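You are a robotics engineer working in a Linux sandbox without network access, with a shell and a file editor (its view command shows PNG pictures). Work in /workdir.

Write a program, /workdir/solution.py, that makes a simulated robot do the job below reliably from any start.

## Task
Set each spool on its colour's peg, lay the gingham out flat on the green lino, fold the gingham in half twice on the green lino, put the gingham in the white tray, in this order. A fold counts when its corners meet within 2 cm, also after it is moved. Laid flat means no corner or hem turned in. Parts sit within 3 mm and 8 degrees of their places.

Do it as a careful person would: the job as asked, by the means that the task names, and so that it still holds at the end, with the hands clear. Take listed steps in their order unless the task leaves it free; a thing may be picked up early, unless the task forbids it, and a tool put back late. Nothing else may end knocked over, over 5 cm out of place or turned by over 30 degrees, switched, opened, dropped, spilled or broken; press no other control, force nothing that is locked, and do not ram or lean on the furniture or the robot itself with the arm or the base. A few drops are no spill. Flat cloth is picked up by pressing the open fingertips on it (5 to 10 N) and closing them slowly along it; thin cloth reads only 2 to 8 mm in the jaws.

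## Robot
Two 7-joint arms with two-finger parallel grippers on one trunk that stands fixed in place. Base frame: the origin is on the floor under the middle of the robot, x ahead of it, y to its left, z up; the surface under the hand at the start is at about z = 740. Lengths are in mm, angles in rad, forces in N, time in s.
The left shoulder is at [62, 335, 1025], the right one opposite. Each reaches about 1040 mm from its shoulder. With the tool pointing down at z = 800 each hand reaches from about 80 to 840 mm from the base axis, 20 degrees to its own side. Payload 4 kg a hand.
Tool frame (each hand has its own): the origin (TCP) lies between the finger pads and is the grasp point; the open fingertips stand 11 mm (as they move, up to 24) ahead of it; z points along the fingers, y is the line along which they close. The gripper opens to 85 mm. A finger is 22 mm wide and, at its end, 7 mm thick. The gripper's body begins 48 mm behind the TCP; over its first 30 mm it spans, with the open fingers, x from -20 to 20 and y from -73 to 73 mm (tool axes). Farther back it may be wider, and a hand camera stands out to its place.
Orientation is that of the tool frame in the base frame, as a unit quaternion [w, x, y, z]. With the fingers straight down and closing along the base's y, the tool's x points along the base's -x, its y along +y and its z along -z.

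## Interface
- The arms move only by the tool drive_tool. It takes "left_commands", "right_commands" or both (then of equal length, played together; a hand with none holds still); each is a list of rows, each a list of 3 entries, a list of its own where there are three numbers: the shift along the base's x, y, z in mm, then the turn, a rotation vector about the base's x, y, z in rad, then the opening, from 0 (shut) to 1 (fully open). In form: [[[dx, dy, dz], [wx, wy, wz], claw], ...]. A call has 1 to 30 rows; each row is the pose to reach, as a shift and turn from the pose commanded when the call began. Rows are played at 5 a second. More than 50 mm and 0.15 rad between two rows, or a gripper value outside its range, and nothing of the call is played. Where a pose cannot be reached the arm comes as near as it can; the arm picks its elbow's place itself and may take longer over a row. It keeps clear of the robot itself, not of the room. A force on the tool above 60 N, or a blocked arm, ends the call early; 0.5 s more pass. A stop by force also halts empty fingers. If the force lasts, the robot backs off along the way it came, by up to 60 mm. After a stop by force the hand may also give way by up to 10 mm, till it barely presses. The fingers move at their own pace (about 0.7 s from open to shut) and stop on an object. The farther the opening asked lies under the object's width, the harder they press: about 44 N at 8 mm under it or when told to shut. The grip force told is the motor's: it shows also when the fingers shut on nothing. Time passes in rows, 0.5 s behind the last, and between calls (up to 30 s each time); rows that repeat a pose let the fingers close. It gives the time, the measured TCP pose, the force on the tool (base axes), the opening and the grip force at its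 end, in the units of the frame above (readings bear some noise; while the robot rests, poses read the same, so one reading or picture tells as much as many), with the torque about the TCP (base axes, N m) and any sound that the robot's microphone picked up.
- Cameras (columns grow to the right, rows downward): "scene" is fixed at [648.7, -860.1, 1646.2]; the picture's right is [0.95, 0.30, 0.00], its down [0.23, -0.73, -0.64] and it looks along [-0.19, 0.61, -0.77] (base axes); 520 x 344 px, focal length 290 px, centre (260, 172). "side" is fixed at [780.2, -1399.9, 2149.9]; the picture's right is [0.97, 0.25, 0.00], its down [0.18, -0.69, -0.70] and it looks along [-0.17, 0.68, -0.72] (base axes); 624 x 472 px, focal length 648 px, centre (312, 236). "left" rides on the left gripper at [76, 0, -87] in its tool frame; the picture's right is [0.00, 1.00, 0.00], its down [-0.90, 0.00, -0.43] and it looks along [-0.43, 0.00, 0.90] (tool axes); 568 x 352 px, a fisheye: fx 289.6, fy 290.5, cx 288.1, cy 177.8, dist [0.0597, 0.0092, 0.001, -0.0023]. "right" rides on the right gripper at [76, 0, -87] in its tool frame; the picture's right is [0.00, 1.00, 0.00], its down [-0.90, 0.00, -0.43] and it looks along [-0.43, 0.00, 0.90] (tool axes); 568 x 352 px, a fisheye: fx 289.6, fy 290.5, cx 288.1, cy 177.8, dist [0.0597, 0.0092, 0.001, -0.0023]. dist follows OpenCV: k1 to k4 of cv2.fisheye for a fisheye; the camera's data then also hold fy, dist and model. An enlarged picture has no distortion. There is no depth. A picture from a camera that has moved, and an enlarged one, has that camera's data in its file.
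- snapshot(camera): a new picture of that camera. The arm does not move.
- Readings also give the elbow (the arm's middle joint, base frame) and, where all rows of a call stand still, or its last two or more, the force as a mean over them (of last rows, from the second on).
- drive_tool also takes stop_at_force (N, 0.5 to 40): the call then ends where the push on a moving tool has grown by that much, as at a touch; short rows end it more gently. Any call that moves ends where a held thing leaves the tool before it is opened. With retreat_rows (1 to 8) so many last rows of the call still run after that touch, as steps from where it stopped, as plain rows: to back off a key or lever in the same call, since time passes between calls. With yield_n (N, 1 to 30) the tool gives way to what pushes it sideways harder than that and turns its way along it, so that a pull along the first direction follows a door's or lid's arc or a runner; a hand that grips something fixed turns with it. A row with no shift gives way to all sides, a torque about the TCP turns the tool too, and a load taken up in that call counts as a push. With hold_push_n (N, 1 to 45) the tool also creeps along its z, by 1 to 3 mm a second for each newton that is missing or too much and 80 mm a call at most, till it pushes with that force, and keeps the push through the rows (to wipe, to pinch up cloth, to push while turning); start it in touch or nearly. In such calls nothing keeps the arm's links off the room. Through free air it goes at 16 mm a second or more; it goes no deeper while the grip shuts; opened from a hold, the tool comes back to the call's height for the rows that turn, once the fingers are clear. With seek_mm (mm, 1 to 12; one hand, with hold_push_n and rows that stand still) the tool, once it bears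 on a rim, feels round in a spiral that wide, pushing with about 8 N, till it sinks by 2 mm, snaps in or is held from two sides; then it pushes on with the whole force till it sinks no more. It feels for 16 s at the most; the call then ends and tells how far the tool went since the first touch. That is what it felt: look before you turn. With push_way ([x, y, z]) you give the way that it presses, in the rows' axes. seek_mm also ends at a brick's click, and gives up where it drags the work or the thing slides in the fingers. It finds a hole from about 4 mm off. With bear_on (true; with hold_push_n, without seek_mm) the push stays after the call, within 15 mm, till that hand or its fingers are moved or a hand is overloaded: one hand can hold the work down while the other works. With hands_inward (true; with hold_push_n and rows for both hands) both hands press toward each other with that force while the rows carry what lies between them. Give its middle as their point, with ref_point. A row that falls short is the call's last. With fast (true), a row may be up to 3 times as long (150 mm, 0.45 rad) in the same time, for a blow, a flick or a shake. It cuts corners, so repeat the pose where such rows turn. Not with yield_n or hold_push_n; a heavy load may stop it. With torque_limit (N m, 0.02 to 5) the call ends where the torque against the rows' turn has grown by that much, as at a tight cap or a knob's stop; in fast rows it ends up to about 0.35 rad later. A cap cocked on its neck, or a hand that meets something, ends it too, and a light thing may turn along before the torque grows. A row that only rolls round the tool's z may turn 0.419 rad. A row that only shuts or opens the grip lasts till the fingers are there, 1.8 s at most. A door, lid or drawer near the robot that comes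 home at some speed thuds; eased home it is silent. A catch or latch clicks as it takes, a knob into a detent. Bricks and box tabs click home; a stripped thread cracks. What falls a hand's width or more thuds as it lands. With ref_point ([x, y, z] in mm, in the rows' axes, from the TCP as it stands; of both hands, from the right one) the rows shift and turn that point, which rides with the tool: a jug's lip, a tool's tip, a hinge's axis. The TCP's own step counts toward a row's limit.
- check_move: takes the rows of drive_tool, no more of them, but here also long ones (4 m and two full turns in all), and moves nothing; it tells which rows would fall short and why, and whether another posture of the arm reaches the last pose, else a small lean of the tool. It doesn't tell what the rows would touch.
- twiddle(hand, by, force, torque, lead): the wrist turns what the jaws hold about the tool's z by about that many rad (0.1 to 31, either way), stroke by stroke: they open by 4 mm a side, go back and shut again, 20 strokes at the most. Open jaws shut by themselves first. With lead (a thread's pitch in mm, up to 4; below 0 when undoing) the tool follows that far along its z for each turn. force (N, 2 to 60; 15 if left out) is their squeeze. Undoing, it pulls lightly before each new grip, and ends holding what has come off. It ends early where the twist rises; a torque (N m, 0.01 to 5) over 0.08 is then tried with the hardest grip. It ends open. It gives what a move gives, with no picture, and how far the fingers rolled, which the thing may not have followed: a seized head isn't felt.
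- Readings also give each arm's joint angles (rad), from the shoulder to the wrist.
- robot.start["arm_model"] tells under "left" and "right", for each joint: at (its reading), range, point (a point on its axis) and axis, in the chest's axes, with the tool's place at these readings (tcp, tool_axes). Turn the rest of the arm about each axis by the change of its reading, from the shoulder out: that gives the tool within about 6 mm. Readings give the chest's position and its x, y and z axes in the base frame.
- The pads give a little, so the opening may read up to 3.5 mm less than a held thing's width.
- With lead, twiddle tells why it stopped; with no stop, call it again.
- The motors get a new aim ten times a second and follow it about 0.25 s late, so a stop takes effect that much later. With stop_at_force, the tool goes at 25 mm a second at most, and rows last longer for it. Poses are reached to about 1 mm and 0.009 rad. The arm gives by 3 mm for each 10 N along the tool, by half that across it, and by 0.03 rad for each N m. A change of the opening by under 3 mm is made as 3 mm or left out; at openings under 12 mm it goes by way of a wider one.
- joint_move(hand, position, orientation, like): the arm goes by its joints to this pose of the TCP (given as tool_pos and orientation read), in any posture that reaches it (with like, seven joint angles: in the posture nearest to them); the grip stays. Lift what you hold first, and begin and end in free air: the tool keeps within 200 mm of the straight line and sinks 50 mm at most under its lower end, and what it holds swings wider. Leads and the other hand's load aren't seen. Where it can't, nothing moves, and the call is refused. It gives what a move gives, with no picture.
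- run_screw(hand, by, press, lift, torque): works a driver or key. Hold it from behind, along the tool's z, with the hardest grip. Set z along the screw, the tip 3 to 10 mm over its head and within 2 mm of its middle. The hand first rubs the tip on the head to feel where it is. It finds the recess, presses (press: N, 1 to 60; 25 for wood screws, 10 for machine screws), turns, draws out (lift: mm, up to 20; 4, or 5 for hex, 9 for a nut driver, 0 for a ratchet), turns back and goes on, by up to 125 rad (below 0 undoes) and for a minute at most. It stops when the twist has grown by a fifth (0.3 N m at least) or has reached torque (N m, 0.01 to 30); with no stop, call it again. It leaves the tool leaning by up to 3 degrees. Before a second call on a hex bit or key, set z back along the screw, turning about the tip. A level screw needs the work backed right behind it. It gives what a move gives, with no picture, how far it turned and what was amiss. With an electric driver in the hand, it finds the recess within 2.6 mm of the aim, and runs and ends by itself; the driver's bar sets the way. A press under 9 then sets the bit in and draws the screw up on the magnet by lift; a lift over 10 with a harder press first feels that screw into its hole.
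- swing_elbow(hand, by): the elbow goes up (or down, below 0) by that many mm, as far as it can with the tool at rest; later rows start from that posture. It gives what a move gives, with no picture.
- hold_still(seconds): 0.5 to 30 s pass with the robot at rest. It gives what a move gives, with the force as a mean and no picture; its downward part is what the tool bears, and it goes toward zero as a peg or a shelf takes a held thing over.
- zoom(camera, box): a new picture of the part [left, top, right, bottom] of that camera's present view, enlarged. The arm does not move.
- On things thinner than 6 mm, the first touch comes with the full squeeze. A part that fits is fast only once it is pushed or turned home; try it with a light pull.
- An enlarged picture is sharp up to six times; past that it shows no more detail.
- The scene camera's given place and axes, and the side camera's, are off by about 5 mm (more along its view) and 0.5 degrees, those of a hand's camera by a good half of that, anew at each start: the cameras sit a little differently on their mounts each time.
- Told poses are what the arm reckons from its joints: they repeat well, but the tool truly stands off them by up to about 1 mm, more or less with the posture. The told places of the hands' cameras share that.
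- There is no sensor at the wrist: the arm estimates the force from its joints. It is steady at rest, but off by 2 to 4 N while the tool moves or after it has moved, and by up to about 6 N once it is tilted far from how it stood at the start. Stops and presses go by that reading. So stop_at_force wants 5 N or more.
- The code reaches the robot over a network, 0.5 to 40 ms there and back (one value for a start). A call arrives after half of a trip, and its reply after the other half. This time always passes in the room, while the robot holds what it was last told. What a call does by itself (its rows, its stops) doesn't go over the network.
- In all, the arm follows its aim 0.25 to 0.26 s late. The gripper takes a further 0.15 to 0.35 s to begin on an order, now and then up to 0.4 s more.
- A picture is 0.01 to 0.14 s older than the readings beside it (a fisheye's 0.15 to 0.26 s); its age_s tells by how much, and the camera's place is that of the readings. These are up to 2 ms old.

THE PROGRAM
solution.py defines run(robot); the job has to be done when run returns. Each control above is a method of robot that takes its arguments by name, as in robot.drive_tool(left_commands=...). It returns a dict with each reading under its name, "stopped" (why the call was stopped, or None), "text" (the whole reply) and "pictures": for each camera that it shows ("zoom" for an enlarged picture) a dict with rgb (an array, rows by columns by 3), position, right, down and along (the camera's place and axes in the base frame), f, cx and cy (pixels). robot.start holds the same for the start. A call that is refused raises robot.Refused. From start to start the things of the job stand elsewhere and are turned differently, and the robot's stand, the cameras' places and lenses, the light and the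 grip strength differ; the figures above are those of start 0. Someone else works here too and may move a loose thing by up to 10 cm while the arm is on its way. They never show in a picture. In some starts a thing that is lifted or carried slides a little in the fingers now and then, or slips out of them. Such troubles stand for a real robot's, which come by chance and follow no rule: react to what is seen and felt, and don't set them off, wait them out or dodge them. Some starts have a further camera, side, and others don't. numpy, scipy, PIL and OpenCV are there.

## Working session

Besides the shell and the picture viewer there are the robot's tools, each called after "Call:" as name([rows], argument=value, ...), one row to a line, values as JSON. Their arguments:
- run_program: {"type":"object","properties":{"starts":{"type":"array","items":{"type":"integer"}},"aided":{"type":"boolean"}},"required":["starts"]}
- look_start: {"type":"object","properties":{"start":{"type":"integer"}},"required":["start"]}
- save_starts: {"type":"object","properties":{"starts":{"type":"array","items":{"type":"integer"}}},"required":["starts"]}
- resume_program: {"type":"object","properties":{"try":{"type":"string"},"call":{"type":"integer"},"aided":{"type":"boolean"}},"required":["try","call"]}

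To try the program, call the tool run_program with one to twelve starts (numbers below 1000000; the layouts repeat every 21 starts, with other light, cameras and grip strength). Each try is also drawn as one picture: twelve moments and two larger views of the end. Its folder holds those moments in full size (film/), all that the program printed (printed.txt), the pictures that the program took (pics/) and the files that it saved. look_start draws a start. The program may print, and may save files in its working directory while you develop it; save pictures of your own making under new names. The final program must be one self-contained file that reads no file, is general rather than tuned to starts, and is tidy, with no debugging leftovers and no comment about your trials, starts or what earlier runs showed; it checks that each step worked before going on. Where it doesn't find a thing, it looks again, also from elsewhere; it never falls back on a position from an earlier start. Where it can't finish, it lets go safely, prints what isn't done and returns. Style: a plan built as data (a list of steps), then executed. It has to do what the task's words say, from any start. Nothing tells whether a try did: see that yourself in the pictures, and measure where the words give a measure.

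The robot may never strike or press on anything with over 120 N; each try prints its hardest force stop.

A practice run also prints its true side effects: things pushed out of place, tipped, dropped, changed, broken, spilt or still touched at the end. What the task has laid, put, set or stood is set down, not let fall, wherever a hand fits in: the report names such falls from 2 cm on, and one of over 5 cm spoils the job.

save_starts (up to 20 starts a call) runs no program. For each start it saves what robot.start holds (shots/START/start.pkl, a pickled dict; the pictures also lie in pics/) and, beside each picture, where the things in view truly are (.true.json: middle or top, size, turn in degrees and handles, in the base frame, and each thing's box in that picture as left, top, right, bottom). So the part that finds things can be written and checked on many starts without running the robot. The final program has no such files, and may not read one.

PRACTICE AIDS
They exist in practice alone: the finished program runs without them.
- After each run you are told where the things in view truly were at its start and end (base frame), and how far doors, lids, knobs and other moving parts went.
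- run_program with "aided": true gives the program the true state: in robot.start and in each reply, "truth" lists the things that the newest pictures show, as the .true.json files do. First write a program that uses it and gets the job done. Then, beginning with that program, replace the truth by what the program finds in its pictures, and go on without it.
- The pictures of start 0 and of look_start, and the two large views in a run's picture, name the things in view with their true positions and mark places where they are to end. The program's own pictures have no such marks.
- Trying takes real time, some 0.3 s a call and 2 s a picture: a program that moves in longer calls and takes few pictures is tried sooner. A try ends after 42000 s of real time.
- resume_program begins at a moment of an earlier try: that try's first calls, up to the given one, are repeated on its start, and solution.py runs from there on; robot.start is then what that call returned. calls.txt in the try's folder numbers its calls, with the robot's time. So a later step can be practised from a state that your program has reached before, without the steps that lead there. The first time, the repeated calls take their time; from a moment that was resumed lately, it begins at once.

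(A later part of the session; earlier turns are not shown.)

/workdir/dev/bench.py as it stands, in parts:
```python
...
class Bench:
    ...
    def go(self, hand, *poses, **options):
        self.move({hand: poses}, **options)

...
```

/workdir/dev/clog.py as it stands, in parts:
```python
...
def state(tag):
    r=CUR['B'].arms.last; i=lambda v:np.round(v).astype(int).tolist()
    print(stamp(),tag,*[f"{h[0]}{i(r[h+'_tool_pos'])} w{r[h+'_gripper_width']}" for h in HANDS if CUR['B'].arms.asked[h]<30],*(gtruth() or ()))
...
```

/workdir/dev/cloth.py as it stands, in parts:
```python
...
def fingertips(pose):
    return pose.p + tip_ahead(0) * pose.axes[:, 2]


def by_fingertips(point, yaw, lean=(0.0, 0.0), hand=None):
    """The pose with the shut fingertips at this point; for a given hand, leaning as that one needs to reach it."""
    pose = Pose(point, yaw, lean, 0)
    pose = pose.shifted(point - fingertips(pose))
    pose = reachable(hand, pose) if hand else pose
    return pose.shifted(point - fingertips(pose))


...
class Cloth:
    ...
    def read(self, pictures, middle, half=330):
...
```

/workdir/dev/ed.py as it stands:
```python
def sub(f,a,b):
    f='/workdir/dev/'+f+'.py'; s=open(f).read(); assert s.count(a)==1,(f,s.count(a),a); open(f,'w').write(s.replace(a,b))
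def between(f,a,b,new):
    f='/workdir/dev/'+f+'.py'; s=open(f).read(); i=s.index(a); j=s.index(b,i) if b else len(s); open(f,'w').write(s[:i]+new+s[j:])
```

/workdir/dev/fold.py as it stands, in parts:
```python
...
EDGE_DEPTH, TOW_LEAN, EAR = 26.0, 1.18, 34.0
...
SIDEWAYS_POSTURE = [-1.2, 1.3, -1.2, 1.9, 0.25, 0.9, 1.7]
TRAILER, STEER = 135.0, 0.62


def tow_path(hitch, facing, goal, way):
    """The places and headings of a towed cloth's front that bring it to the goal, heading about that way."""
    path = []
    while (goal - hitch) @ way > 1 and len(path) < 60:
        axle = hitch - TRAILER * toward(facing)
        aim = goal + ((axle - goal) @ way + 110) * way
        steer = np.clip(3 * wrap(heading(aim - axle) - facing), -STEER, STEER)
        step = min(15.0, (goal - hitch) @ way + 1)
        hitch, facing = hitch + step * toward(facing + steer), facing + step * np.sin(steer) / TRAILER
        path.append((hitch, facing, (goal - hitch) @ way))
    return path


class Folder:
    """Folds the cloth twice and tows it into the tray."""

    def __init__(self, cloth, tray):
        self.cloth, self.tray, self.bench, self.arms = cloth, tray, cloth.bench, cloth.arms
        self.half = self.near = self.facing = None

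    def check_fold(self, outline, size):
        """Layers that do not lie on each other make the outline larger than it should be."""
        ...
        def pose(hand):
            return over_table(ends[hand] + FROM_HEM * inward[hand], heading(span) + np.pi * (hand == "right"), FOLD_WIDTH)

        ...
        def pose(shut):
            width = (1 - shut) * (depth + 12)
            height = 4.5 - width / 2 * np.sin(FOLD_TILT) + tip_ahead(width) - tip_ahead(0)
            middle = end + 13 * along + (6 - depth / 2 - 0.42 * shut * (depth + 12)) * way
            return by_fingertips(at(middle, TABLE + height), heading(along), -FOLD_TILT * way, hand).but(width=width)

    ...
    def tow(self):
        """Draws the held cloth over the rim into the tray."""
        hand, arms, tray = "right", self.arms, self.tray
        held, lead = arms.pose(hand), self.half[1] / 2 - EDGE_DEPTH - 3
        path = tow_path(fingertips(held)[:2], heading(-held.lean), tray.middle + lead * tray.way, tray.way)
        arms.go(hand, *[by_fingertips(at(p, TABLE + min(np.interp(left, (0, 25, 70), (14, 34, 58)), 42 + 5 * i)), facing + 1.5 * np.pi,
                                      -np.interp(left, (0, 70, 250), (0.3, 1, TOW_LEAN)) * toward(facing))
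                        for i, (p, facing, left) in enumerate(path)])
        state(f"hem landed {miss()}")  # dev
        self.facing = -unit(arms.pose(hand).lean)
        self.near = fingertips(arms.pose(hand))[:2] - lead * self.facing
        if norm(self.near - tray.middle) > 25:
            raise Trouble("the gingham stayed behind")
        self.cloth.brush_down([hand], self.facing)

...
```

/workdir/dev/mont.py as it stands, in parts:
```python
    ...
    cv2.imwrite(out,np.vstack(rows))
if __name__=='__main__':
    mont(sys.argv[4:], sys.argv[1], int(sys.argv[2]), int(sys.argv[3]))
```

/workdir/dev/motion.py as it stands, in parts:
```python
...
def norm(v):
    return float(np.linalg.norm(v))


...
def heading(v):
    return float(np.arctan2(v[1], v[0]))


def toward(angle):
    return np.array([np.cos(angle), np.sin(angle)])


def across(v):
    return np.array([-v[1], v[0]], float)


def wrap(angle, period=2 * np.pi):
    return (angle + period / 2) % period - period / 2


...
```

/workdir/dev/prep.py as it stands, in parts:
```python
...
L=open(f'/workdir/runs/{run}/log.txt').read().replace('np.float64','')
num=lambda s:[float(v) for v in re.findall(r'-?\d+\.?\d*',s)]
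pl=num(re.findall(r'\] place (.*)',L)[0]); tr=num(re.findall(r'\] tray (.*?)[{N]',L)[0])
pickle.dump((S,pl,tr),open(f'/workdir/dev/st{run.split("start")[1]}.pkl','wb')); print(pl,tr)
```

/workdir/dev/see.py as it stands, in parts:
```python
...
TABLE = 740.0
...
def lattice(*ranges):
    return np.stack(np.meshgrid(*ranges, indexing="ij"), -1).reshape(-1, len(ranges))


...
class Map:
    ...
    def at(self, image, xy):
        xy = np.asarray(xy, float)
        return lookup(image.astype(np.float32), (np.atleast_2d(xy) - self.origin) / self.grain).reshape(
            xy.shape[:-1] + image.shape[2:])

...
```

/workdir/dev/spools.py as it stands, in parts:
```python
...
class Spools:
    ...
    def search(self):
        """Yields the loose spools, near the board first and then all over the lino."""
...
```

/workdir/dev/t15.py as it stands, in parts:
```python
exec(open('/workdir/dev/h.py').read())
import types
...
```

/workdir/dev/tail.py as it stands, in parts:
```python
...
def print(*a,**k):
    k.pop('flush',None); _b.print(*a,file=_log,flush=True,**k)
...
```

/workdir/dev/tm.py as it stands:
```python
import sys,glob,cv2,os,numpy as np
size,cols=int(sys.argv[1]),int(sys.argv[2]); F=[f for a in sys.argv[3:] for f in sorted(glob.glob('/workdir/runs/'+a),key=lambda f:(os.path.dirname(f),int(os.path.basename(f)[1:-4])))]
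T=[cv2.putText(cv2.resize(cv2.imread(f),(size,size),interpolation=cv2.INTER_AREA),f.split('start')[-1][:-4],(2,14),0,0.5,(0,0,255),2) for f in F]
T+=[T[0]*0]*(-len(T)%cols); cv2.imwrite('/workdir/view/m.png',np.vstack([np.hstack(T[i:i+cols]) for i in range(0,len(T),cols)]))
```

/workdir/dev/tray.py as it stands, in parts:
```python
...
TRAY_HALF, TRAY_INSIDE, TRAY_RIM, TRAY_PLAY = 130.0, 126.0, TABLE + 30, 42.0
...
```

View /workdir/view/m.png

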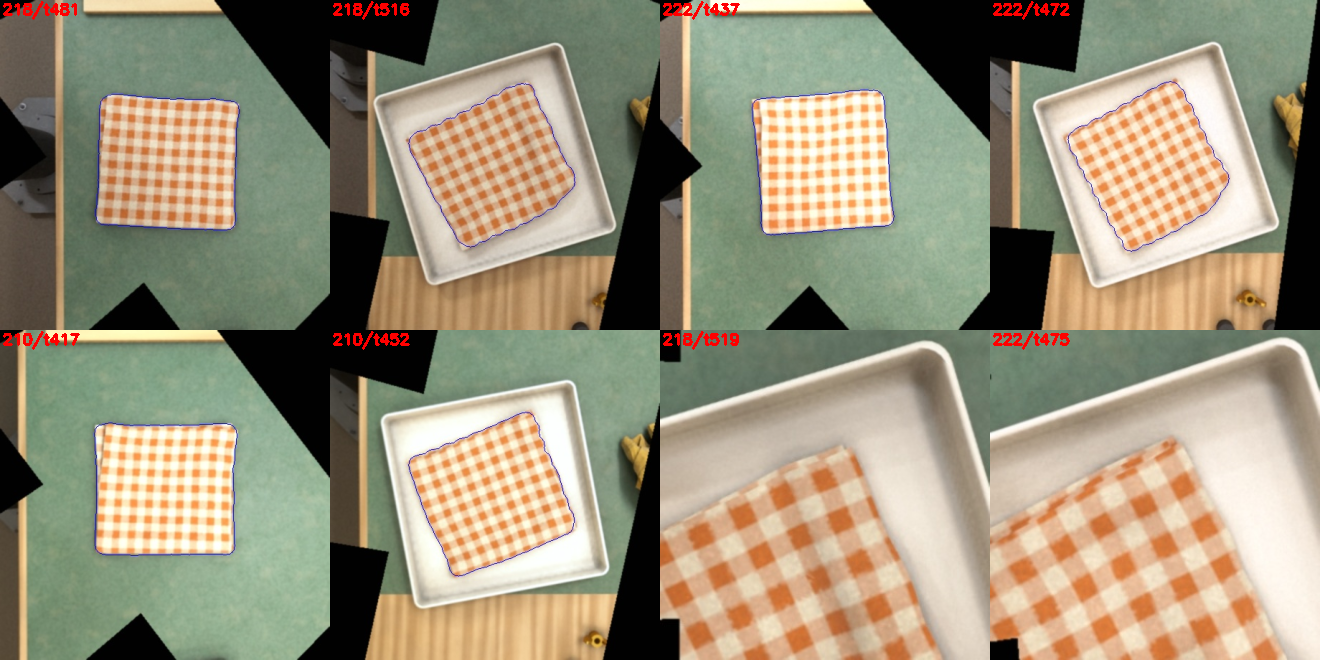

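```bash
cd /workdir && cat > dev/t16.py <<'EOF'
exec(open('/workdir/dev/h.py').read())
num=lambda s:[float(v) for v in re.findall(r'-?\d+\.?\d*',s)]
def turn(f):
    im=cv2.imread(f).astype(int); m=((im[...,0]-np.maximum(im[...,1],im[...,2]))>60); m[:60]=0; m[-60:]=0; m[:,:95]=0; m[:,-60:]=0; m=cv2.morphologyEx(m.astype(np.uint8),cv2.MORPH_CLOSE,np.ones((17,17)))
    c=min(cv2.findContours(m,cv2.RETR_EXTERNAL,cv2.CHAIN_APPROX_NONE)[0],key=lambda c:-cv2.pointPolygonTest(c,(230,230),True)); return -((cv2.minAreaRect(c)[2]+45)%90-45)
CASES=[]
for f in sorted(glob.glob('/workdir/runs/237_*/log.txt')+glob.glob('/workdir/runs/244_*/log.txt')):
    L=open(f).read(); m=re.search(r'hem held.* r(\[.*?\])',L)
    if not m: continue
    tr=num(re.findall(r'\] tray (.*?)[{N]',L)[0]); F=re.findall(r'\[(\d+) t\d+\] FOLD',L); a,b=(turn(f[:-7]+f't{int(c):03d}.jpg') for c in F[1:3])
    CASES.append((f.split('/')[-2][-3:],np.array(num(m[1])[:2]),np.radians(a-90),np.array(tr[:2]),toward(np.radians(tr[2])),b))
def report(plan):
  for n,h,fa,mid,way,b in CASES:
    P=plan(h,fa,mid,way); Q=[(h,fa)]+[p[:2] for p in P]
    st=[round(np.degrees(wrap(heading(q[0]-p[0])-p[1]))) for p,q in zip(Q,Q[1:])]; rim=np.argmax([(p[0]-mid)@way>-150 for p in P])
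    side=[[ (p[0]+(26-s)*toward(p[1])-mid)@across(way) for s in range(0,190,10) if (p[0]+(26-s)*toward(p[1])-mid)@way>-130] for p in P]; side=sum(side,[])
    print(n,'tray %3d cloth %3d->%3d model %3d'%(np.degrees(heading(way))+90,np.degrees(fa)+90,b,np.degrees(P[-1][1])+90),'steer',st[:rim:2],'|',st[rim::2],'off',round(min(side)),round(max(side)))
if __name__=='__main__': report(lambda h,fa,mid,way:tow_path(h,fa,mid+63*way,way))
EOF
python3 dev/t16.py
```

```text
160 tray   4 cloth   0->  0 model   5 steer [-36, -36, -16, 4, 15, 19] | [19, 17, 14, 10, 7, 4, 2, 1] off -22 0
162 tray   0 cloth   0->  0 model   0 steer [-26, -11, -1, 4, 6] | [6, 6, 5, 3, 2, 1, 1, 0] off -7 0
163 tray   0 cloth   0->  0 model   0 steer [-35, -15, -3, 4, 7, 8] | [7, 5, 4, 2, 1, 1, 0, 0] off -7 0
166 tray  -4 cloth   0->  0 model  -3 steer [-36, -36, -36, -12, 5, 14, 16] | [16, 14, 11, 8, 5, 3, 1, 0] off -19 0
167 tray  -3 cloth   0->  0 model  -4 steer [36, 36, 10, -7, -15] | [-17, -16, -13, -10, -7, -4, -2, -1] off 0 21
173 tray   2 cloth   0->  0 model   3 steer [-36, -36, -14, 4, 13] | [16, 16, 13, 10, 7, 4, 2, 1] off -21 0
179 tray  -1 cloth   0->  0 model  -1 steer [17, 6, -1, -4] | [-5, -5, -4, -3, -2, -1, -1, 0] off 0 7
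210 tray  10 cloth   0-> 18 model  10 steer [-36, -36, -32, -3, 14, 22] | [24, 23, 20, 16, 11, 7, 4, 2] off -33 -1
212 tray   6 cloth   0->  0 model   7 steer [-10, 1, 6, 8, 8, 6] | [6, 4, 3, 1, 1, 0, 0, 0] off -5 0
213 tray  -2 cloth   0-> -1 model  -2 steer [-26, -13, -4, 1, 4, 4] | [4, 3, 2, 2, 1, 0, 0, 0] off -4 0
214 tray  -8 cloth   0->  0 model  -7 steer [-36, -36, -17, -3, 5, 8] | [8, 8, 7, 5, 3, 2, 1, 0] off -11 0
216 tray   5 cloth   0->  0 model   6 steer [-36, -23, -1, 10, 15] | [15, 14, 11, 8, 5, 3, 1, 0] off -20 0
217 tray  -3 cloth   0->  0 model  -3 steer [28, 10, -1, -7] | [-9, -8, -7, -5, -3, -2, -1, 0] off 0 11
218 tray  16 cloth  -4->  0 model  17 steer [-36, -36, -13, 9, 21, 26] | [27, 25, 21, 17, 12, 8, 5, 2] off -34 0
219 tray   8 cloth  -4->  0 model   9 steer [-36, -36, -21, 4, 18, 23] | [24, 23, 20, 16, 12, 8, 5, 2] off -32 0
220 tray -17 cloth   0->  0 model -17 steer [36, 36, 27, 0, -16, -24] | [-26, -27, -25, -21, -16, -12, -8, -4] off 1 37
222 tray  18 cloth   3->  0 model  17 steer [-36, -36, -36, -20, 4, 19, 26] | [27, 28, 26, 22, 18, 13, 9, 5] off -38 0
228 tray  -9 cloth   1->  0 model  -9 steer [-36, -23, -12, -5, 0] | [2, 3, 3, 2, 2, 1, 1, 0] off -4 0
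```

```bash
cd /workdir && cp dev/fold.py dev/fold_v11.py && cat > /tmp/p.py <<'EOF'
exec(open('dev/ed.py').read())
between('fold','def tow_path','class Folder','''def towed(hitch, facing, bend, goal):
    """The places and headings of a cloth's front that is towed by way of the bend to the goal, and its slew at each."""
    path = []
    for aim in (bend, goal):
        for place in np.linspace(hitch, aim, int(norm(aim - hitch) / 15) + 2)[1:]:
            slew = wrap(heading(place - hitch) - facing)
            hitch, facing = place, facing + norm(place - hitch) * np.sin(slew) / TRAILER
            path.append((*hitch, facing, slew))
    return np.array(path)


def tow_path(hitch, facing, tray, lead):
    """The tow that keeps the cloth between the tray's walls and slews it least toward its open side, whose hem would roll under."""
    axes = np.array([tray.way, across(tray.way)])

    def cost(path):
        ahead, aside = axes @ (path[:, :2] - tray.middle).T
        turn, slew = wrap(path[:, 2] - heading(tray.way)), np.maximum(path[:, 3], -0.5 * path[:, 3])
        behind = np.linspace(-EDGE_DEPTH, 2 * lead + EDGE_DEPTH, 12)[:, None]
        off = abs(aside - behind * turn - (behind - lead) * TOW_DRIFT)[ahead - behind > -TRAY_HALF].max()
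        return slew[ahead > -TRAY_HALF - 40].max() + 0.5 * slew.max() + 0.003 * off + 0.02 * max(off - 20, 0)

    paths = [towed(hitch, facing, hitch + length * toward(facing + slew), tray.middle + [lead, aside] @ axes)
             for length, slew, aside in lattice((40, 80, 120, 160), np.linspace(-0.75, 0.75, 16), np.arange(-20, 21, 5))]
    return min(paths, key=cost)


''')
sub('fold','TRAILER, STEER = 135.0, 0.62','TRAILER, TOW_DRIFT = 135.0, 0.07')
between('fold','        path = tow_path(','        state(f"hem landed','''        path = tow_path(fingertips(held)[:2], heading(-held.lean), tray, lead)
        to_go = np.linalg.norm(path[:, :2] - path[-1, :2], axis=1)
        heights = np.minimum(np.interp(to_go, (0, 25, 70), (14, 34, 58)), 42 + 5 * np.arange(len(path)))
        leans = np.interp(to_go, (0, 70, 250), (0.3, 1, TOW_LEAN))
        arms.go(hand, *[by_fingertips(at((x, y), TABLE + height), facing + 1.5 * np.pi, -lean * toward(facing))
                        for (x, y, facing, _), height, lean in zip(path, heights, leans)])
''')
sub('fold','if norm(self.near - tray.middle) > 25:','if norm(fingertips(arms.pose(hand))[:2] - path[-1, :2]) > 25:')
EOF
python3 /tmp/p.py; cat > /tmp/t.py <<'EOF'
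__name__='x'; exec(open('/workdir/dev/t16.py').read()); import types,time
t=time.time(); report(lambda h,fa,mid,way:[(p[:2],p[2]) for p in tow_path(h,fa,types.SimpleNamespace(middle=mid,way=way),63)]); print((time.time()-t)/len(CASES))
EOF
python3 /tmp/t.py
```

```text
160 tray   4 cloth   0->  0 model  -5 steer [-9, -7, -6, 0, 0, 0] | [0, 0, 0, 0, 0, 0, 0, 0] off -24 13
162 tray   0 cloth   0->  0 model  -2 steer [-3, -2, -2, -1, -1] | [-1, -1, 0, 0, 0, 0, 0, 0] off -1 9
163 tray   0 cloth   0->  0 model  -4 steer [-9, -7, -6, -1, -1, 0, 0] | [0, 0, 0, 0, 0, 0, 0, 0] off -12 3
166 tray  -4 cloth   0->  0 model -12 steer [-20, -16, -13, -10, 0, 0] | [0, 0, 0, 0, 0, 0, 0, 0] off -19 13
167 tray  -3 cloth   0->  0 model   3 steer [9, 7, 0, 0, 0] | [0, 0, 0, 0, 0, 0, 0, 0] off -16 13
173 tray   2 cloth   0->  0 model  -5 steer [-9, -7, -6, -5, -4] | [-1, -1, 0, 0, 0, 0, 0, 0] off -19 14
179 tray  -1 cloth   0->  0 model   0 steer [-3, -2, 0, 0, 0] | [0, 0, 0, 0, 0, 0, 0, 0] off -9 -4
210 tray  10 cloth   0-> 18 model  -1 steer [-14, -12, -9, 6, 5] | [4, 3, 2, 2, 2, 1, 1, 1] off -25 20
212 tray   6 cloth   0->  0 model   3 steer [3, 2, 2, 2, 2, 1] | [1, 1, 1, 0, 0, 0, 0, 0] off -22 -8
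213 tray  -2 cloth   0-> -1 model  -5 steer [-9, -7, -6, -5, -4, 0, 0] | [0, 0, 0, 0, 0, 0, 0, 0] off -6 3
214 tray  -8 cloth   0->  0 model -12 steer [-20, -16, -13, -10, 0, 0] | [0, 0, 0, 0, 0, 0, 0, 0] off -7 10
216 tray   5 cloth   0->  0 model  -1 steer [-3, -2, 0, 0, 0] | [0, 0, 0, 0, 0, 0, 0, 0] off -18 10
217 tray  -3 cloth   0->  0 model   0 steer [3, 2, -1, -1, 0] | [0, 0, 0, 0, 0, 0, 0, 0] off -6 7
218 tray  16 cloth  -4->  0 model   4 steer [3, 2, 2, 1, 8] | [7, 5, 4, 3, 3, 2, 2, 1] off -25 21
219 tray   8 cloth  -4->  0 model  -2 steer [-9, -7, -6, 6, 5] | [4, 3, 3, 2, 2, 1, 1, 1] off -25 18
220 tray -17 cloth   0->  0 model  -8 steer [9, 7, 5, 4, 3] | [3, -17, -14, -11, -9, -7, -6, -4] off -19 14
222 tray  18 cloth   3->  0 model   5 steer [-37, -31, -25, 21, 16, 13] | [10, 8, 7, 5, 4, 3, 3, 2] off -26 24
228 tray  -9 cloth   1->  0 model -10 steer [-20, -16, -13, -10, 0] | [0, 0, 0, 0, 0, 0, 0, 0] off 5 9
0.1055561833911472
```

```bash
cd /workdir && grep "EAR\|sheet\|FOLD\|ear left\|smoothed\|could not\|looking again\|next\|stretch\|NOT OK" runs/244_start211/log.txt | sed 's/ [lr]\[[^]]*\] w[0-9.]*//g; s/  */ /g' | cut -c1-130 | paste -sd'|' | sed 's/| sheet/\n/g' | cut -c1-520
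```

```text
 sheet [157.4 146. 113.6 259.3] 35.6 0.163| next [378. 18.4] 0.83 361| next [277.2 87.4] 0.8 457| stretch 439 2.3| next [452.3 56.9] 0.78 311| stretch 274 3.6|[234 t394] NOT OK {'left': (array([ 672., 154., 1000.]), 3.15, array([0., 0.]), array([672., 155., 983.]), 3.15, [3.063, -1.129, 1
 [322. 328.4 281.3 380.5] 30.0 0.813|gingham: the fingers missed the cloth; looking again
 [304.7 330. 278.3 379.9] 30.2 0.787|gingham: the fingers missed the cloth; looking again
 [304.7 330.1 278.9 381.5] 32.2 0.789| next [476.8 -90.6] 0.04 372| stretch 348 4.4
 [206.8 370. 332.1 327.6] 18.5 0.7| next [ 582.3 -107.4] 0.31 344| stretch 307 4.6
 [235.9 357.8 337.1 350.9] 37.9 0.76| stretch 342 1.8|[370 t667] smoothed [[508, -106, 741], [680, 153, 742], [379, 136, 741], [496, -156, 744]] 0.64
 [198.8 361.8 305. 358. ] 29.7 0.678|[384 t692] NOT OK {'left': (array([618., 174., 795.]), 1.75, array([0., 0.]), array([617., 174., 791.]), 1.75, [0.246, 0.892, -0.0|gingham: the fingers missed the cloth; looking again
 [202.5 365.5 303.2 352.5] 27.8 0.682| next [513.7 101.4] 0.47 287| stretch 258 4.8
 [225. 340.1 307.6 345.2] 58.8 0.67| stretch 332 -0.2|[447 t819] smoothed [[499, -98, 741], [671, 140, 742], [378, 132, 741], [510, -152, 748]] 0.62
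 [148.8 389.1 324.2 350.5] 22.5 0.662|gingham: the fingers missed the cloth; looking again
 [155.3 381.6 317.8 353.6] 22.7 0.658| next [278.5 -23.5] 0.8 467| stretch 439 1.2| next [675.2 266.7] 0.09 428| stretch 440 3.5| next [ 708.1 -153.8] 0.01 434| stretch 428 5.6| next [700.6 234.7] 0.1 398|[545 t1032] NOT OK {'left': (array([ 205., 239., 1125.]), 3.14, array([0., 0.]), array([ 205., 240., 1125.]), 3.15, [0.325, -0.346| stretch 441 0.2| stretch 440 0.8|gingham: the cloth is not in the fingers; looking again
 [ 94.4 467.1 217.6 307.4] 14.0 0.389| next [626.9 61.5] 0.61 203| next [392.8 39.5] 0.43 337| stretch 310 4.6
 [255.5 382.2 234.8 366.5] 25.2 0.7| stretch 353 0.9|[624 t1207] smoothed [[444, 206, 742], [563, 180, 744], [596, -161, 748], [481, -132, 755]] 0.66
 [255.2 381.7 232.1 365.7] 23.7 0.693| stretch 351 0.2|[646 t1245] smoothed [[449, 218, 742], [576, 184, 748], [576, -162, 745], [467, -124, 755]] 0.65
 [244.3 380.8 238.1 364.9] 21.9 0.687| next [495.7 -70.8] 0.02 345| stretch 347 5.6
 [352.8 346.9 294.2 306.3] 205.7 0.564| next [308.9 -10.8] 0.01 435| stretch 434 6.0| next [710.4 225.3] 0.05 389
```

```bash
cd /workdir && python3 - <<'EOF'
exec(open('dev/ed.py').read())
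sub('fold','return slew[ahead > -TRAY_HALF - 40].max() + 0.5 * slew.max() + 0.003 * off + 0.02 * max(off - 20, 0)','return (slew[ahead > -TRAY_HALF - 40].max() / 0.3) ** 2 + (slew.max() / 0.6) ** 2 + (off / 24) ** 2')
EOF
python3 /tmp/t.py | grep "^21[089]\|^22[02]\|^16[06]"; grep -n "NOT OK\|ELBOW\|untwist" runs/244_start211/log.txt | cut -c1-480 | head -8; python3 dev/tm.py 230 7 '244_start211/v*.jpg'; ls runs/244_start211/v*.jpg | wc -l
```

```text
160 tray   4 cloth   0->  0 model  -3 steer [-9, -7, -5, -4, -3] | [-3, 4, 3, 3, 2, 2, 1, 1] off -19 11
166 tray  -4 cloth   0->  0 model  -9 steer [-26, -21, -16, -13, 6, 5] | [4, 3, 2, 2, 2, 1, 1, 1] off -13 9
210 tray  10 cloth   0-> 18 model   0 steer [-20, -16, -13, 10, 8, 6] | [6, 5, 4, 3, 2, 2, 1, 1] off -25 16
218 tray  16 cloth  -4->  0 model   5 steer [-3, -2, -2, 12, 10, 8] | [7, 5, 4, 3, 3, 2, 2, 1] off -25 19
219 tray   8 cloth  -4->  0 model  -2 steer [-20, -16, 7, 5, 4] | [3, 3, 2, 2, 1, 1, 1, 1] off -25 18
220 tray -17 cloth   0->  0 model  -8 steer [9, 7, 5, 4, 3] | [3, -17, -14, -11, -9, -7, -6, -4] off -19 14
222 tray  18 cloth   3->  0 model   5 steer [-37, -31, -25, 21, 16, 13] | [10, 8, 7, 5, 4, 3, 3, 2] off -26 24
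46:[233 t393] untwist left [3.018, -1.159, 2.046, 0.99, 0.963, 1.445, -0.728]
47:[234 t394]   NOT OK {'left': (array([ 672.,  154., 1000.]), 3.15, array([0., 0.]), array([672., 155., 983.]), 3.15, [3.063, -1.129, 1.689, 0.737, 1.185, 1.819, -0.682])} None ['left hand out of reach, approached as far as the arm can: row 4 (row 4: joint 1 at its end (1 is at the shoulder); short by 17.0 mm and 0.0 rad)']
98:[384 t692]   NOT OK {'left': (array([618., 174., 795.]), 1.75, array([0., 0.]), array([617., 174., 791.]), 1.75, [0.246, 0.892, -0.047, 1.323, 0.049, 0.929, 1.089]), 'right': (array([ 616., -151.,  794.]), 5.07, array([-0., -0.]), array([ 615., -151.,  791.]), 5.07, [0.023, 0.995, -0.595, 1.279, 0.578, 1.044, 1.232])} stopped in row 1 (left hand): the held thing left the tool; the commanded pose is now the measured one ['stopped in row 1 (left hand): the held thing left th
161:[545 t1032]   NOT OK {'left': (array([ 205.,  239., 1125.]), 3.14, array([0., 0.]), array([ 205.,  240., 1125.]), 3.15, [0.325, -0.346, -0.127, 1.868, -0.044, 1.62, -0.449]), 'right': (array([ 205., -201., 1125.]), 3.14, array([0., 0.]), array([ 205., -201., 1125.]), 3.15, [0.679, -0.286, -0.024, 1.838, -0.009, 1.593, -0.7])} stopped in row 1 (left hand): the held thing left the tool; the commanded pose is now the measured one ['stopped in row 1 (left hand): the held thin
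32
```

View /workdir/view/m.png

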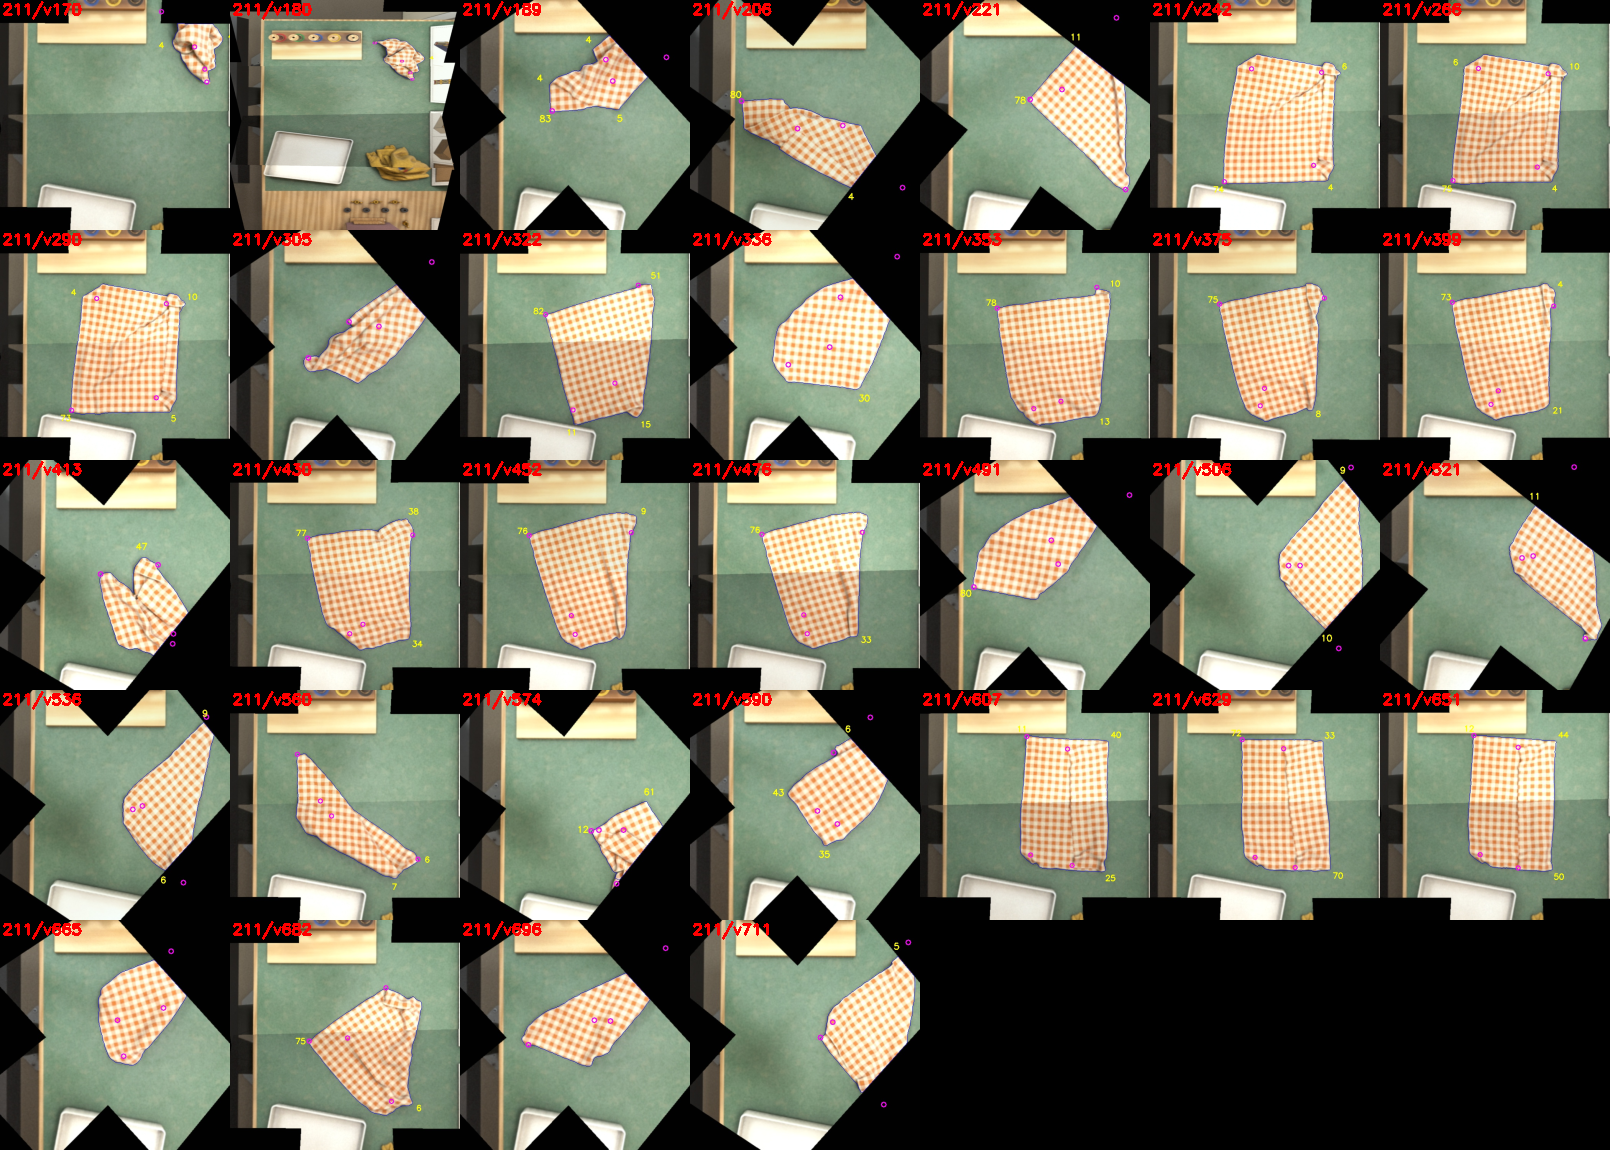

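```bash
cd /workdir && sed -n 28,84p runs/244_start211/log.txt | grep -v "NOT OK" | sed 's/  */ /g; s/, /,/g' | cut -c1-170; python3 dev/tm.py 240 6 '244_start211/c2[4-9]?.jpg' '244_start211/c30?.jpg'; grep -c "missed the cloth" runs/2{27,37,44}_*/log.txt | grep -v ":0" | paste -sd' '
```

```text
[198 t309] released r[424,32,791] w2.3 [[417,21,742],[541,99,745],[682,156,741],[522,156,741]] 0.32
[203 t327] trailed r[676,-136,799] w2.3 [[696,-137,755],[422,16,762],[277,87,741],[541,23,741]] 0.38
[206 t331] see [([277,87],0.8,0),([561,-139],0.04,135)] 0.38
 next [277.2 87.4] 0.8 457
[209 t336] close [([277,88],0.81,1)] 
[213 t349] pinched l[324,80,793] w2.8 r[675,-136,800] w2.3 [[696,-139,756],[424,18,759],[324,93,741],[541,23,741]] 0.35
 stretch 439 2.3
[215 t355] taut l[206,238,1125] w2.8 r[205,-201,1125] w2.3 [[214,-214,1077],[184,19,882],[218,230,1078],[197,53,906]] 0.11
[216 t361] laid l[671,278,799] w2.8 r[672,-161,799] w2.3 [[681,-174,751],[455,56,741],[684,269,753],[539,78,741]] 0.38
[218 t363] released l[671,278,799] w2.8 [[706,-176,741],[457,59,741],[681,272,751],[540,85,741]] 0.46
[221 t367] see [([452,57],0.78,5),([575,197],0.12,117)] 0.46
 next [452.3 56.9] 0.78 311
[224 t371] close [([455,58],0.77,3)] 
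[228 t379] pinched l[671,278,799] w2.8 r[491,85,789] w2.3 [[708,-174,741],[482,87,741],[681,270,752],[537,82,743]] 0.44
 stretch 274 3.6
[230 t385] taut l[205,157,1126] w2.8 r[205,-118,1126] w2.3 [[217,-141,787],[198,-119,1075],[217,147,1082],[209,172,872]] 0.12
[231 t391] laid l[672,154,799] w2.8 r[672,-116,799] w2.3 [[394,-173,742],[662,-117,751],[677,150,751],[471,151,741]] 0.72
[233 t393] released [[393,-173,742],[649,-126,742],[672,141,753],[471,151,741]] 0.77
[233 t393] untwist left [3.018,-1.159,2.046,0.99,0.963,1.445,-0.728]
[242 t417] see [([390,-179],0.74,7),([723,143],0.06,51),([686,-172],0.04,59)] 0.77
 sheet [322. 328.4 281.3 380.5] 30.0 0.813
[245 t421] close [([598,172],0.04,80)] 
[247 t422] close [([393,-176],0.8,3)] 
[251 t432] pinched l[462,164,792] w0.5 r[422,-163,791] w2.3 [[421,-172,752],[631,-131,742],[662,137,752],[466,150,741]] 0.72
gingham: the fingers missed the cloth; looking again
[266 t454] see [([386,-177],0.75,8),([715,142],0.11,53),([421,157],0.06,41),([670,-174],0.05,58)] 0.74
 sheet [304.7 330. 278.3 379.9] 30.2 0.787
[269 t458] close [([423,157],0.05,40)] 
[271 t459] close [([389,-174],0.72,4)] 
[275 t470] pinched l[455,163,792] w0.0 r[419,-165,791] w2.3 [[417,-170,752],[628,-133,742],[656,136,752],[461,151,741]] 0.72
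gingham: the fingers missed the cloth; looking again
[290 t492] see [([383,-175],0.74,7),([709,141],0.1,52),([666,-174],0.06,56),([416,157],0.05,41)] 0.75
 sheet [304.7 330.1 278.9 381.5] 32.2 0.789
[294 t501] close [([385,-171],0.75,2)] 
[298 t514] pinched l[431,-163,789] w2.8 [[420,-171,741],[624,-135,742],[656,135,751],[457,152,741]] 0.72
[302 t528] trailed l[675,224,799] w2.8 [[669,229,746],[452,72,758],[347,-21,769],[530,61,751]] 0.34
[305 t532] see [] 0.35
 next [476.8 -90.6] 0.04 372
[308 t536] close [([476,-88],0.06,145)] 
[312 t546] pinched l[675,224,800] w2.8 r[506,-52,792] w2.1 [[668,228,747],[454,68,760],[350,-44,757],[530,48,753]] 0.31
 stretch 348 4.4
[314 t552] taut l[206,193,1126] w3.2 r[205,-155,1126] w2.1 [[197,201,1074],[200,81,837],[199,-175,943],[195,-102,985]] 0.15
[315 t558] laid l[671,189,799] w2.8 r[671,-151,800] w2.1 [[662,196,747],[425,106,741],[504,-168,742],[625,-92,742]] 0.6
[317 t560] released [[691,190,741],[425,106,741],[504,-168,743],[624,-91,742]] 0.65
[322 t566] see [([424,104],0.83,2),([726,197],0.51,36),([692,-194],0.15,123),([509,-212],0.12,44)] 0.65
 sheet [206.8 370. 332.1 327.6] 18.5 0.7
[326 t574] close [([426,104],0.82,2)] 
[330 t584] pinched l[448,64,792] w2.8 [[691,190,741],[429,90,741],[495,-157,741],[623,-90,742]] 0.64
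[333 t596] trailed l[675,224,800] w2.8 [[506,5,745],[683,241,741],[534,136,749],[399,-41,746]] 0.52
[336 t601] see [([582,-107],0.31,136)] 0.52
 next [ 582.3 -107.4] 0.31 344
[339 t606] close [([579,-104],0.2,131)] 
[343 t616] pinched l[675,224,800] w2.8 r[591,-59,790] w3.7 [[503,-14,742],[683,241,741],[536,136,748],[412,-45,746]] 0.5
 stretch 307 4.6
[345 t623] taut l[204,172,1125] w3.7 r[204,-134,1126] w3.9 [[153,-113,1035],[194,192,1065],[229,69,826],[166,-151,939]] 0.16
[346 t628] laid l[673,169,799] w2.8 r[672,-131,798] w3.7 [[586,-135,746],[665,197,747],[401,124,741],[506,-161,752]] 0.66
runs/227_start150/log.txt:1 runs/227_start152/log.txt:1 runs/227_start157/log.txt:1 runs/227_start158/log.txt:2 runs/237_start164/log.txt:1 runs/237_start166/log.txt:1 runs/244_start211/log.txt:4 runs/244_start214/log.txt:1 runs/244_start222/log.txt:1
```

View /workdir/view/m.png

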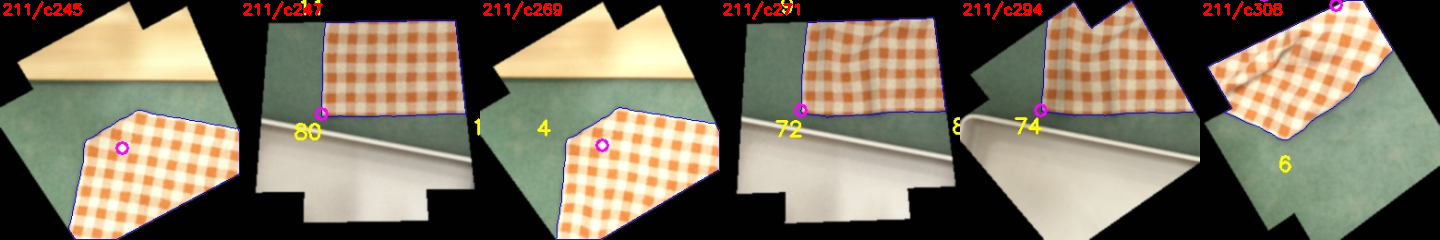

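```bash
cd /workdir && cat > dev/t17.py <<'EOF'
import glob,re,sys
for f in sorted(sum([glob.glob(f'/workdir/runs/{r}_*/log.txt') for r in sys.argv[1:]],[])):
    L=open(f).read().split('\n'); out=[]; last=''; t0=None
    for i,l in enumerate(L):
        m=re.match(r'\[\d+ t(\d+)',l); t=int(m[1]) if m else t
        if '== lay the' in l: t0=t; out.append('{')
        if '== fold the' in l and t0: out.append(f'}}{t-t0}s'); t0=None
        if not t0: continue
        if ' see ' in l: last=l
        if l.startswith('  next'):
            x,y,q,d=[float(v) for v in re.findall(r'-?\d+\.?\d*',l)]; c=[c for c in eval(last[last.index('see')+4:last.rindex(']')+1]) if abs(c[0][0]-x)<2]
            out.append(f"n{q*100:.0f}"+('' if c and c[0][2]<25 else 'X' if c else '?'))
        if ' trailed' in l: out.append('t')
        if ' heap' in l: out.append('H')
        if ' laid ' in l: out.append('s'+l.split()[-1][1:])
        if 'smoothed' in l: out.append('L'+l.split()[-1].lstrip('0'))
        if 'ear left' in l: out.append('e')
        if 'looking again' in l: out.append('!'+l.split()[3][:4])
    print(f.split('/')[-2][-3:],' '.join(out))
EOF
python3 dev/t17.py 227 237 244
```

```text
148 { H t n6X t n64X s.44 n1? s.3 t n6 s.44 n80 s.82 L.98 }296s { !is !is !is !is !is !is !is !is !is !is !is !is !is !is !is !is !is !is !is !is !is !is
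149 { t n71 s.43 n84 s.82 L.97 }164s
150 { H t n70X !miss t t n11X !row t t n79 s.4 n82 s.49 t n79 s.53 n77 s.8 L.99 }450s { !is !is !is !is !is !is !is !is !is !is !is !is !is !is !is !is !is !is
151 { t n70 s.37 n82 !is t t n71 s.42 n23 s.36 t n25X s.53 !is t t n73 s.87 L.98 }460s { t n52 s.54 t n16X s.41 t n60 s.48 n83 s.8 L.95 L.97 L.99 }366s { !is
152 { H t n74X t n68 s.39 n30 s.37 !miss H t !corn t t !corn t t n14 s.41 n82 s.69 L.97 }483s
153 { t n78 s.45 n46 s.4 L.98 L.99 }198s { !is !is !is !is !is !is !is !is !is !is !is !is !is !is !is !is !is !is !is !is !is !is !is !is !is
154 { t n59 s.47 n83 s.8 L.98 }167s { !is !is !is !is !is !is !is !is !is !is !is !is !is !is !is !is
155 { H t n80 t n4? s.64 L.63 L.91 L.99 }243s
156 { t n83 s.49 L.95 L.98 }201s
157 { H t n16X t n72 s.44 n7 s.44 n80 s.41 t n80 s.33 n3? s.78 L.99 L.98 L1.0 L.99 L.99 L.98 t n2? s.43 n84 s.32 t n60 s.4 t n24X s.37 t n6 !miss t t n1? s.35 n77 s.78 L.98
158 { H t n79 t n81 s.43 n81 s.61 t n1? s.83 L.98 }275s { t n25X s.55 !miss t n4X s.64 L.95 L.97 }273s { t n80X s.43 L.51 L.5 !miss t n30 s.75
159 { t n49 s.43 n83 s.8 L.98 }163s
160 { t n24X s.74 L.78 L.96 }179s { H t !corn t t n8 s.37 n1? s.37 n7 s.33 n6 s.32 n2? s.35 H t n0? t !is H t n1? t n6X s.63
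161 { t n39X s.4 n46 s.68 !is t t n80 s.39 n78 s.57 t n0? s.46 n3? s.77 L.96 L.99 L.97 L.99 t n64 s.43 n68 s.7 L.96 L.97 L.98 L.97
162 { H t n28 t n68 s.42 n82 s.39 t n11X s.66 L.68 L.94 L.98 }346s { H t !is t t n7 s.41 t n81 s.42 n59 s.77
163 { H t !corn t t n80 s.43 t n24X s.47 n84 s.78 L.98 }297s { H t n79 t n81X s.43 n10 s.36 n25 s.8 L.99 }238s
164 { H t n0? t n56X s.86 L.98 L.98 L.99 L.99 t n5 s.42 n81 s.75 L.99 !miss L.99 L.97 t n0? s.5 n6 s.51 n79 s.8 L.98 }773s
165 
166 { H t n1? t n19 s.44 n0? s.72 L.98 }202s { H t n23 t n0? s.92 L.98 L.92 L.91 L.93 t n0? s.42 n29 s.42 n81 !miss t H t n31 t n8X s.39 n80
167 { H t n71 t !corn t t n18X s.49 t n60X s.41 n26 s.74 L.98 }329s { H t !corn t t n62 s.39 n78 s.83 L.98 L.99 }265s
168 
173 { H t n69X t n28X s.81 L.99 }170s { H t n83 t n77 s.41 n0? s.81 L.97 }211s { H t n74 t n82
178 
179 { H t n75X t n77 s.4 n57 s.37 H t n18 t n4X s.62 L.95 L.98 }356s { H t !corn t t n75 s.46 n41 s.81
210 { H t n57X !row t n11 s.47 n13X s.36 n77 s.64 L.97 e L.99 }381s
211 { H t n83 t n80 s.38 n78 s.72 !miss !miss t n4? s.6 t n31X s.66 L.64 !miss t n47X s.56 L.62 !miss t n80 s.37 n9X s.39 n1? s.36 n10 !is t H t n61X t n43X s.6 L.66 L.65 t n2? s.5 t n1? s.4 n5X
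212 { t n77 s.42 n82 s.57 t n1? s.67 L.89 L.97 }344s
213 { H t n43 t n83 s.42 n78 s.83 L1.0 }248s
214 { H t !corn t t n13 !miss t t n67 s.47 n72 s.79 L.99 }335s
216 { !is t n59 s.44 n82 s.73 L.99 }250s
217 { t n33X s.77 L.98 }172s
218 { H t n77 t n72 s.41 n80 s.85 e L1.0 e L1.0 e L.99 }468s
219 { t n79 s.41 n83 !is t t n0? s.43 n19 s.76 L.98 }303s
220 { H t n0? t n46 s.48 L.98 }195s
222 { t n43 s.43 n74 s.33 !miss t n6X s.51 L.95 e L1.0 }375s
228 { H t n64X t n62 s.34 n83 s.76 L1.0 }236s
```

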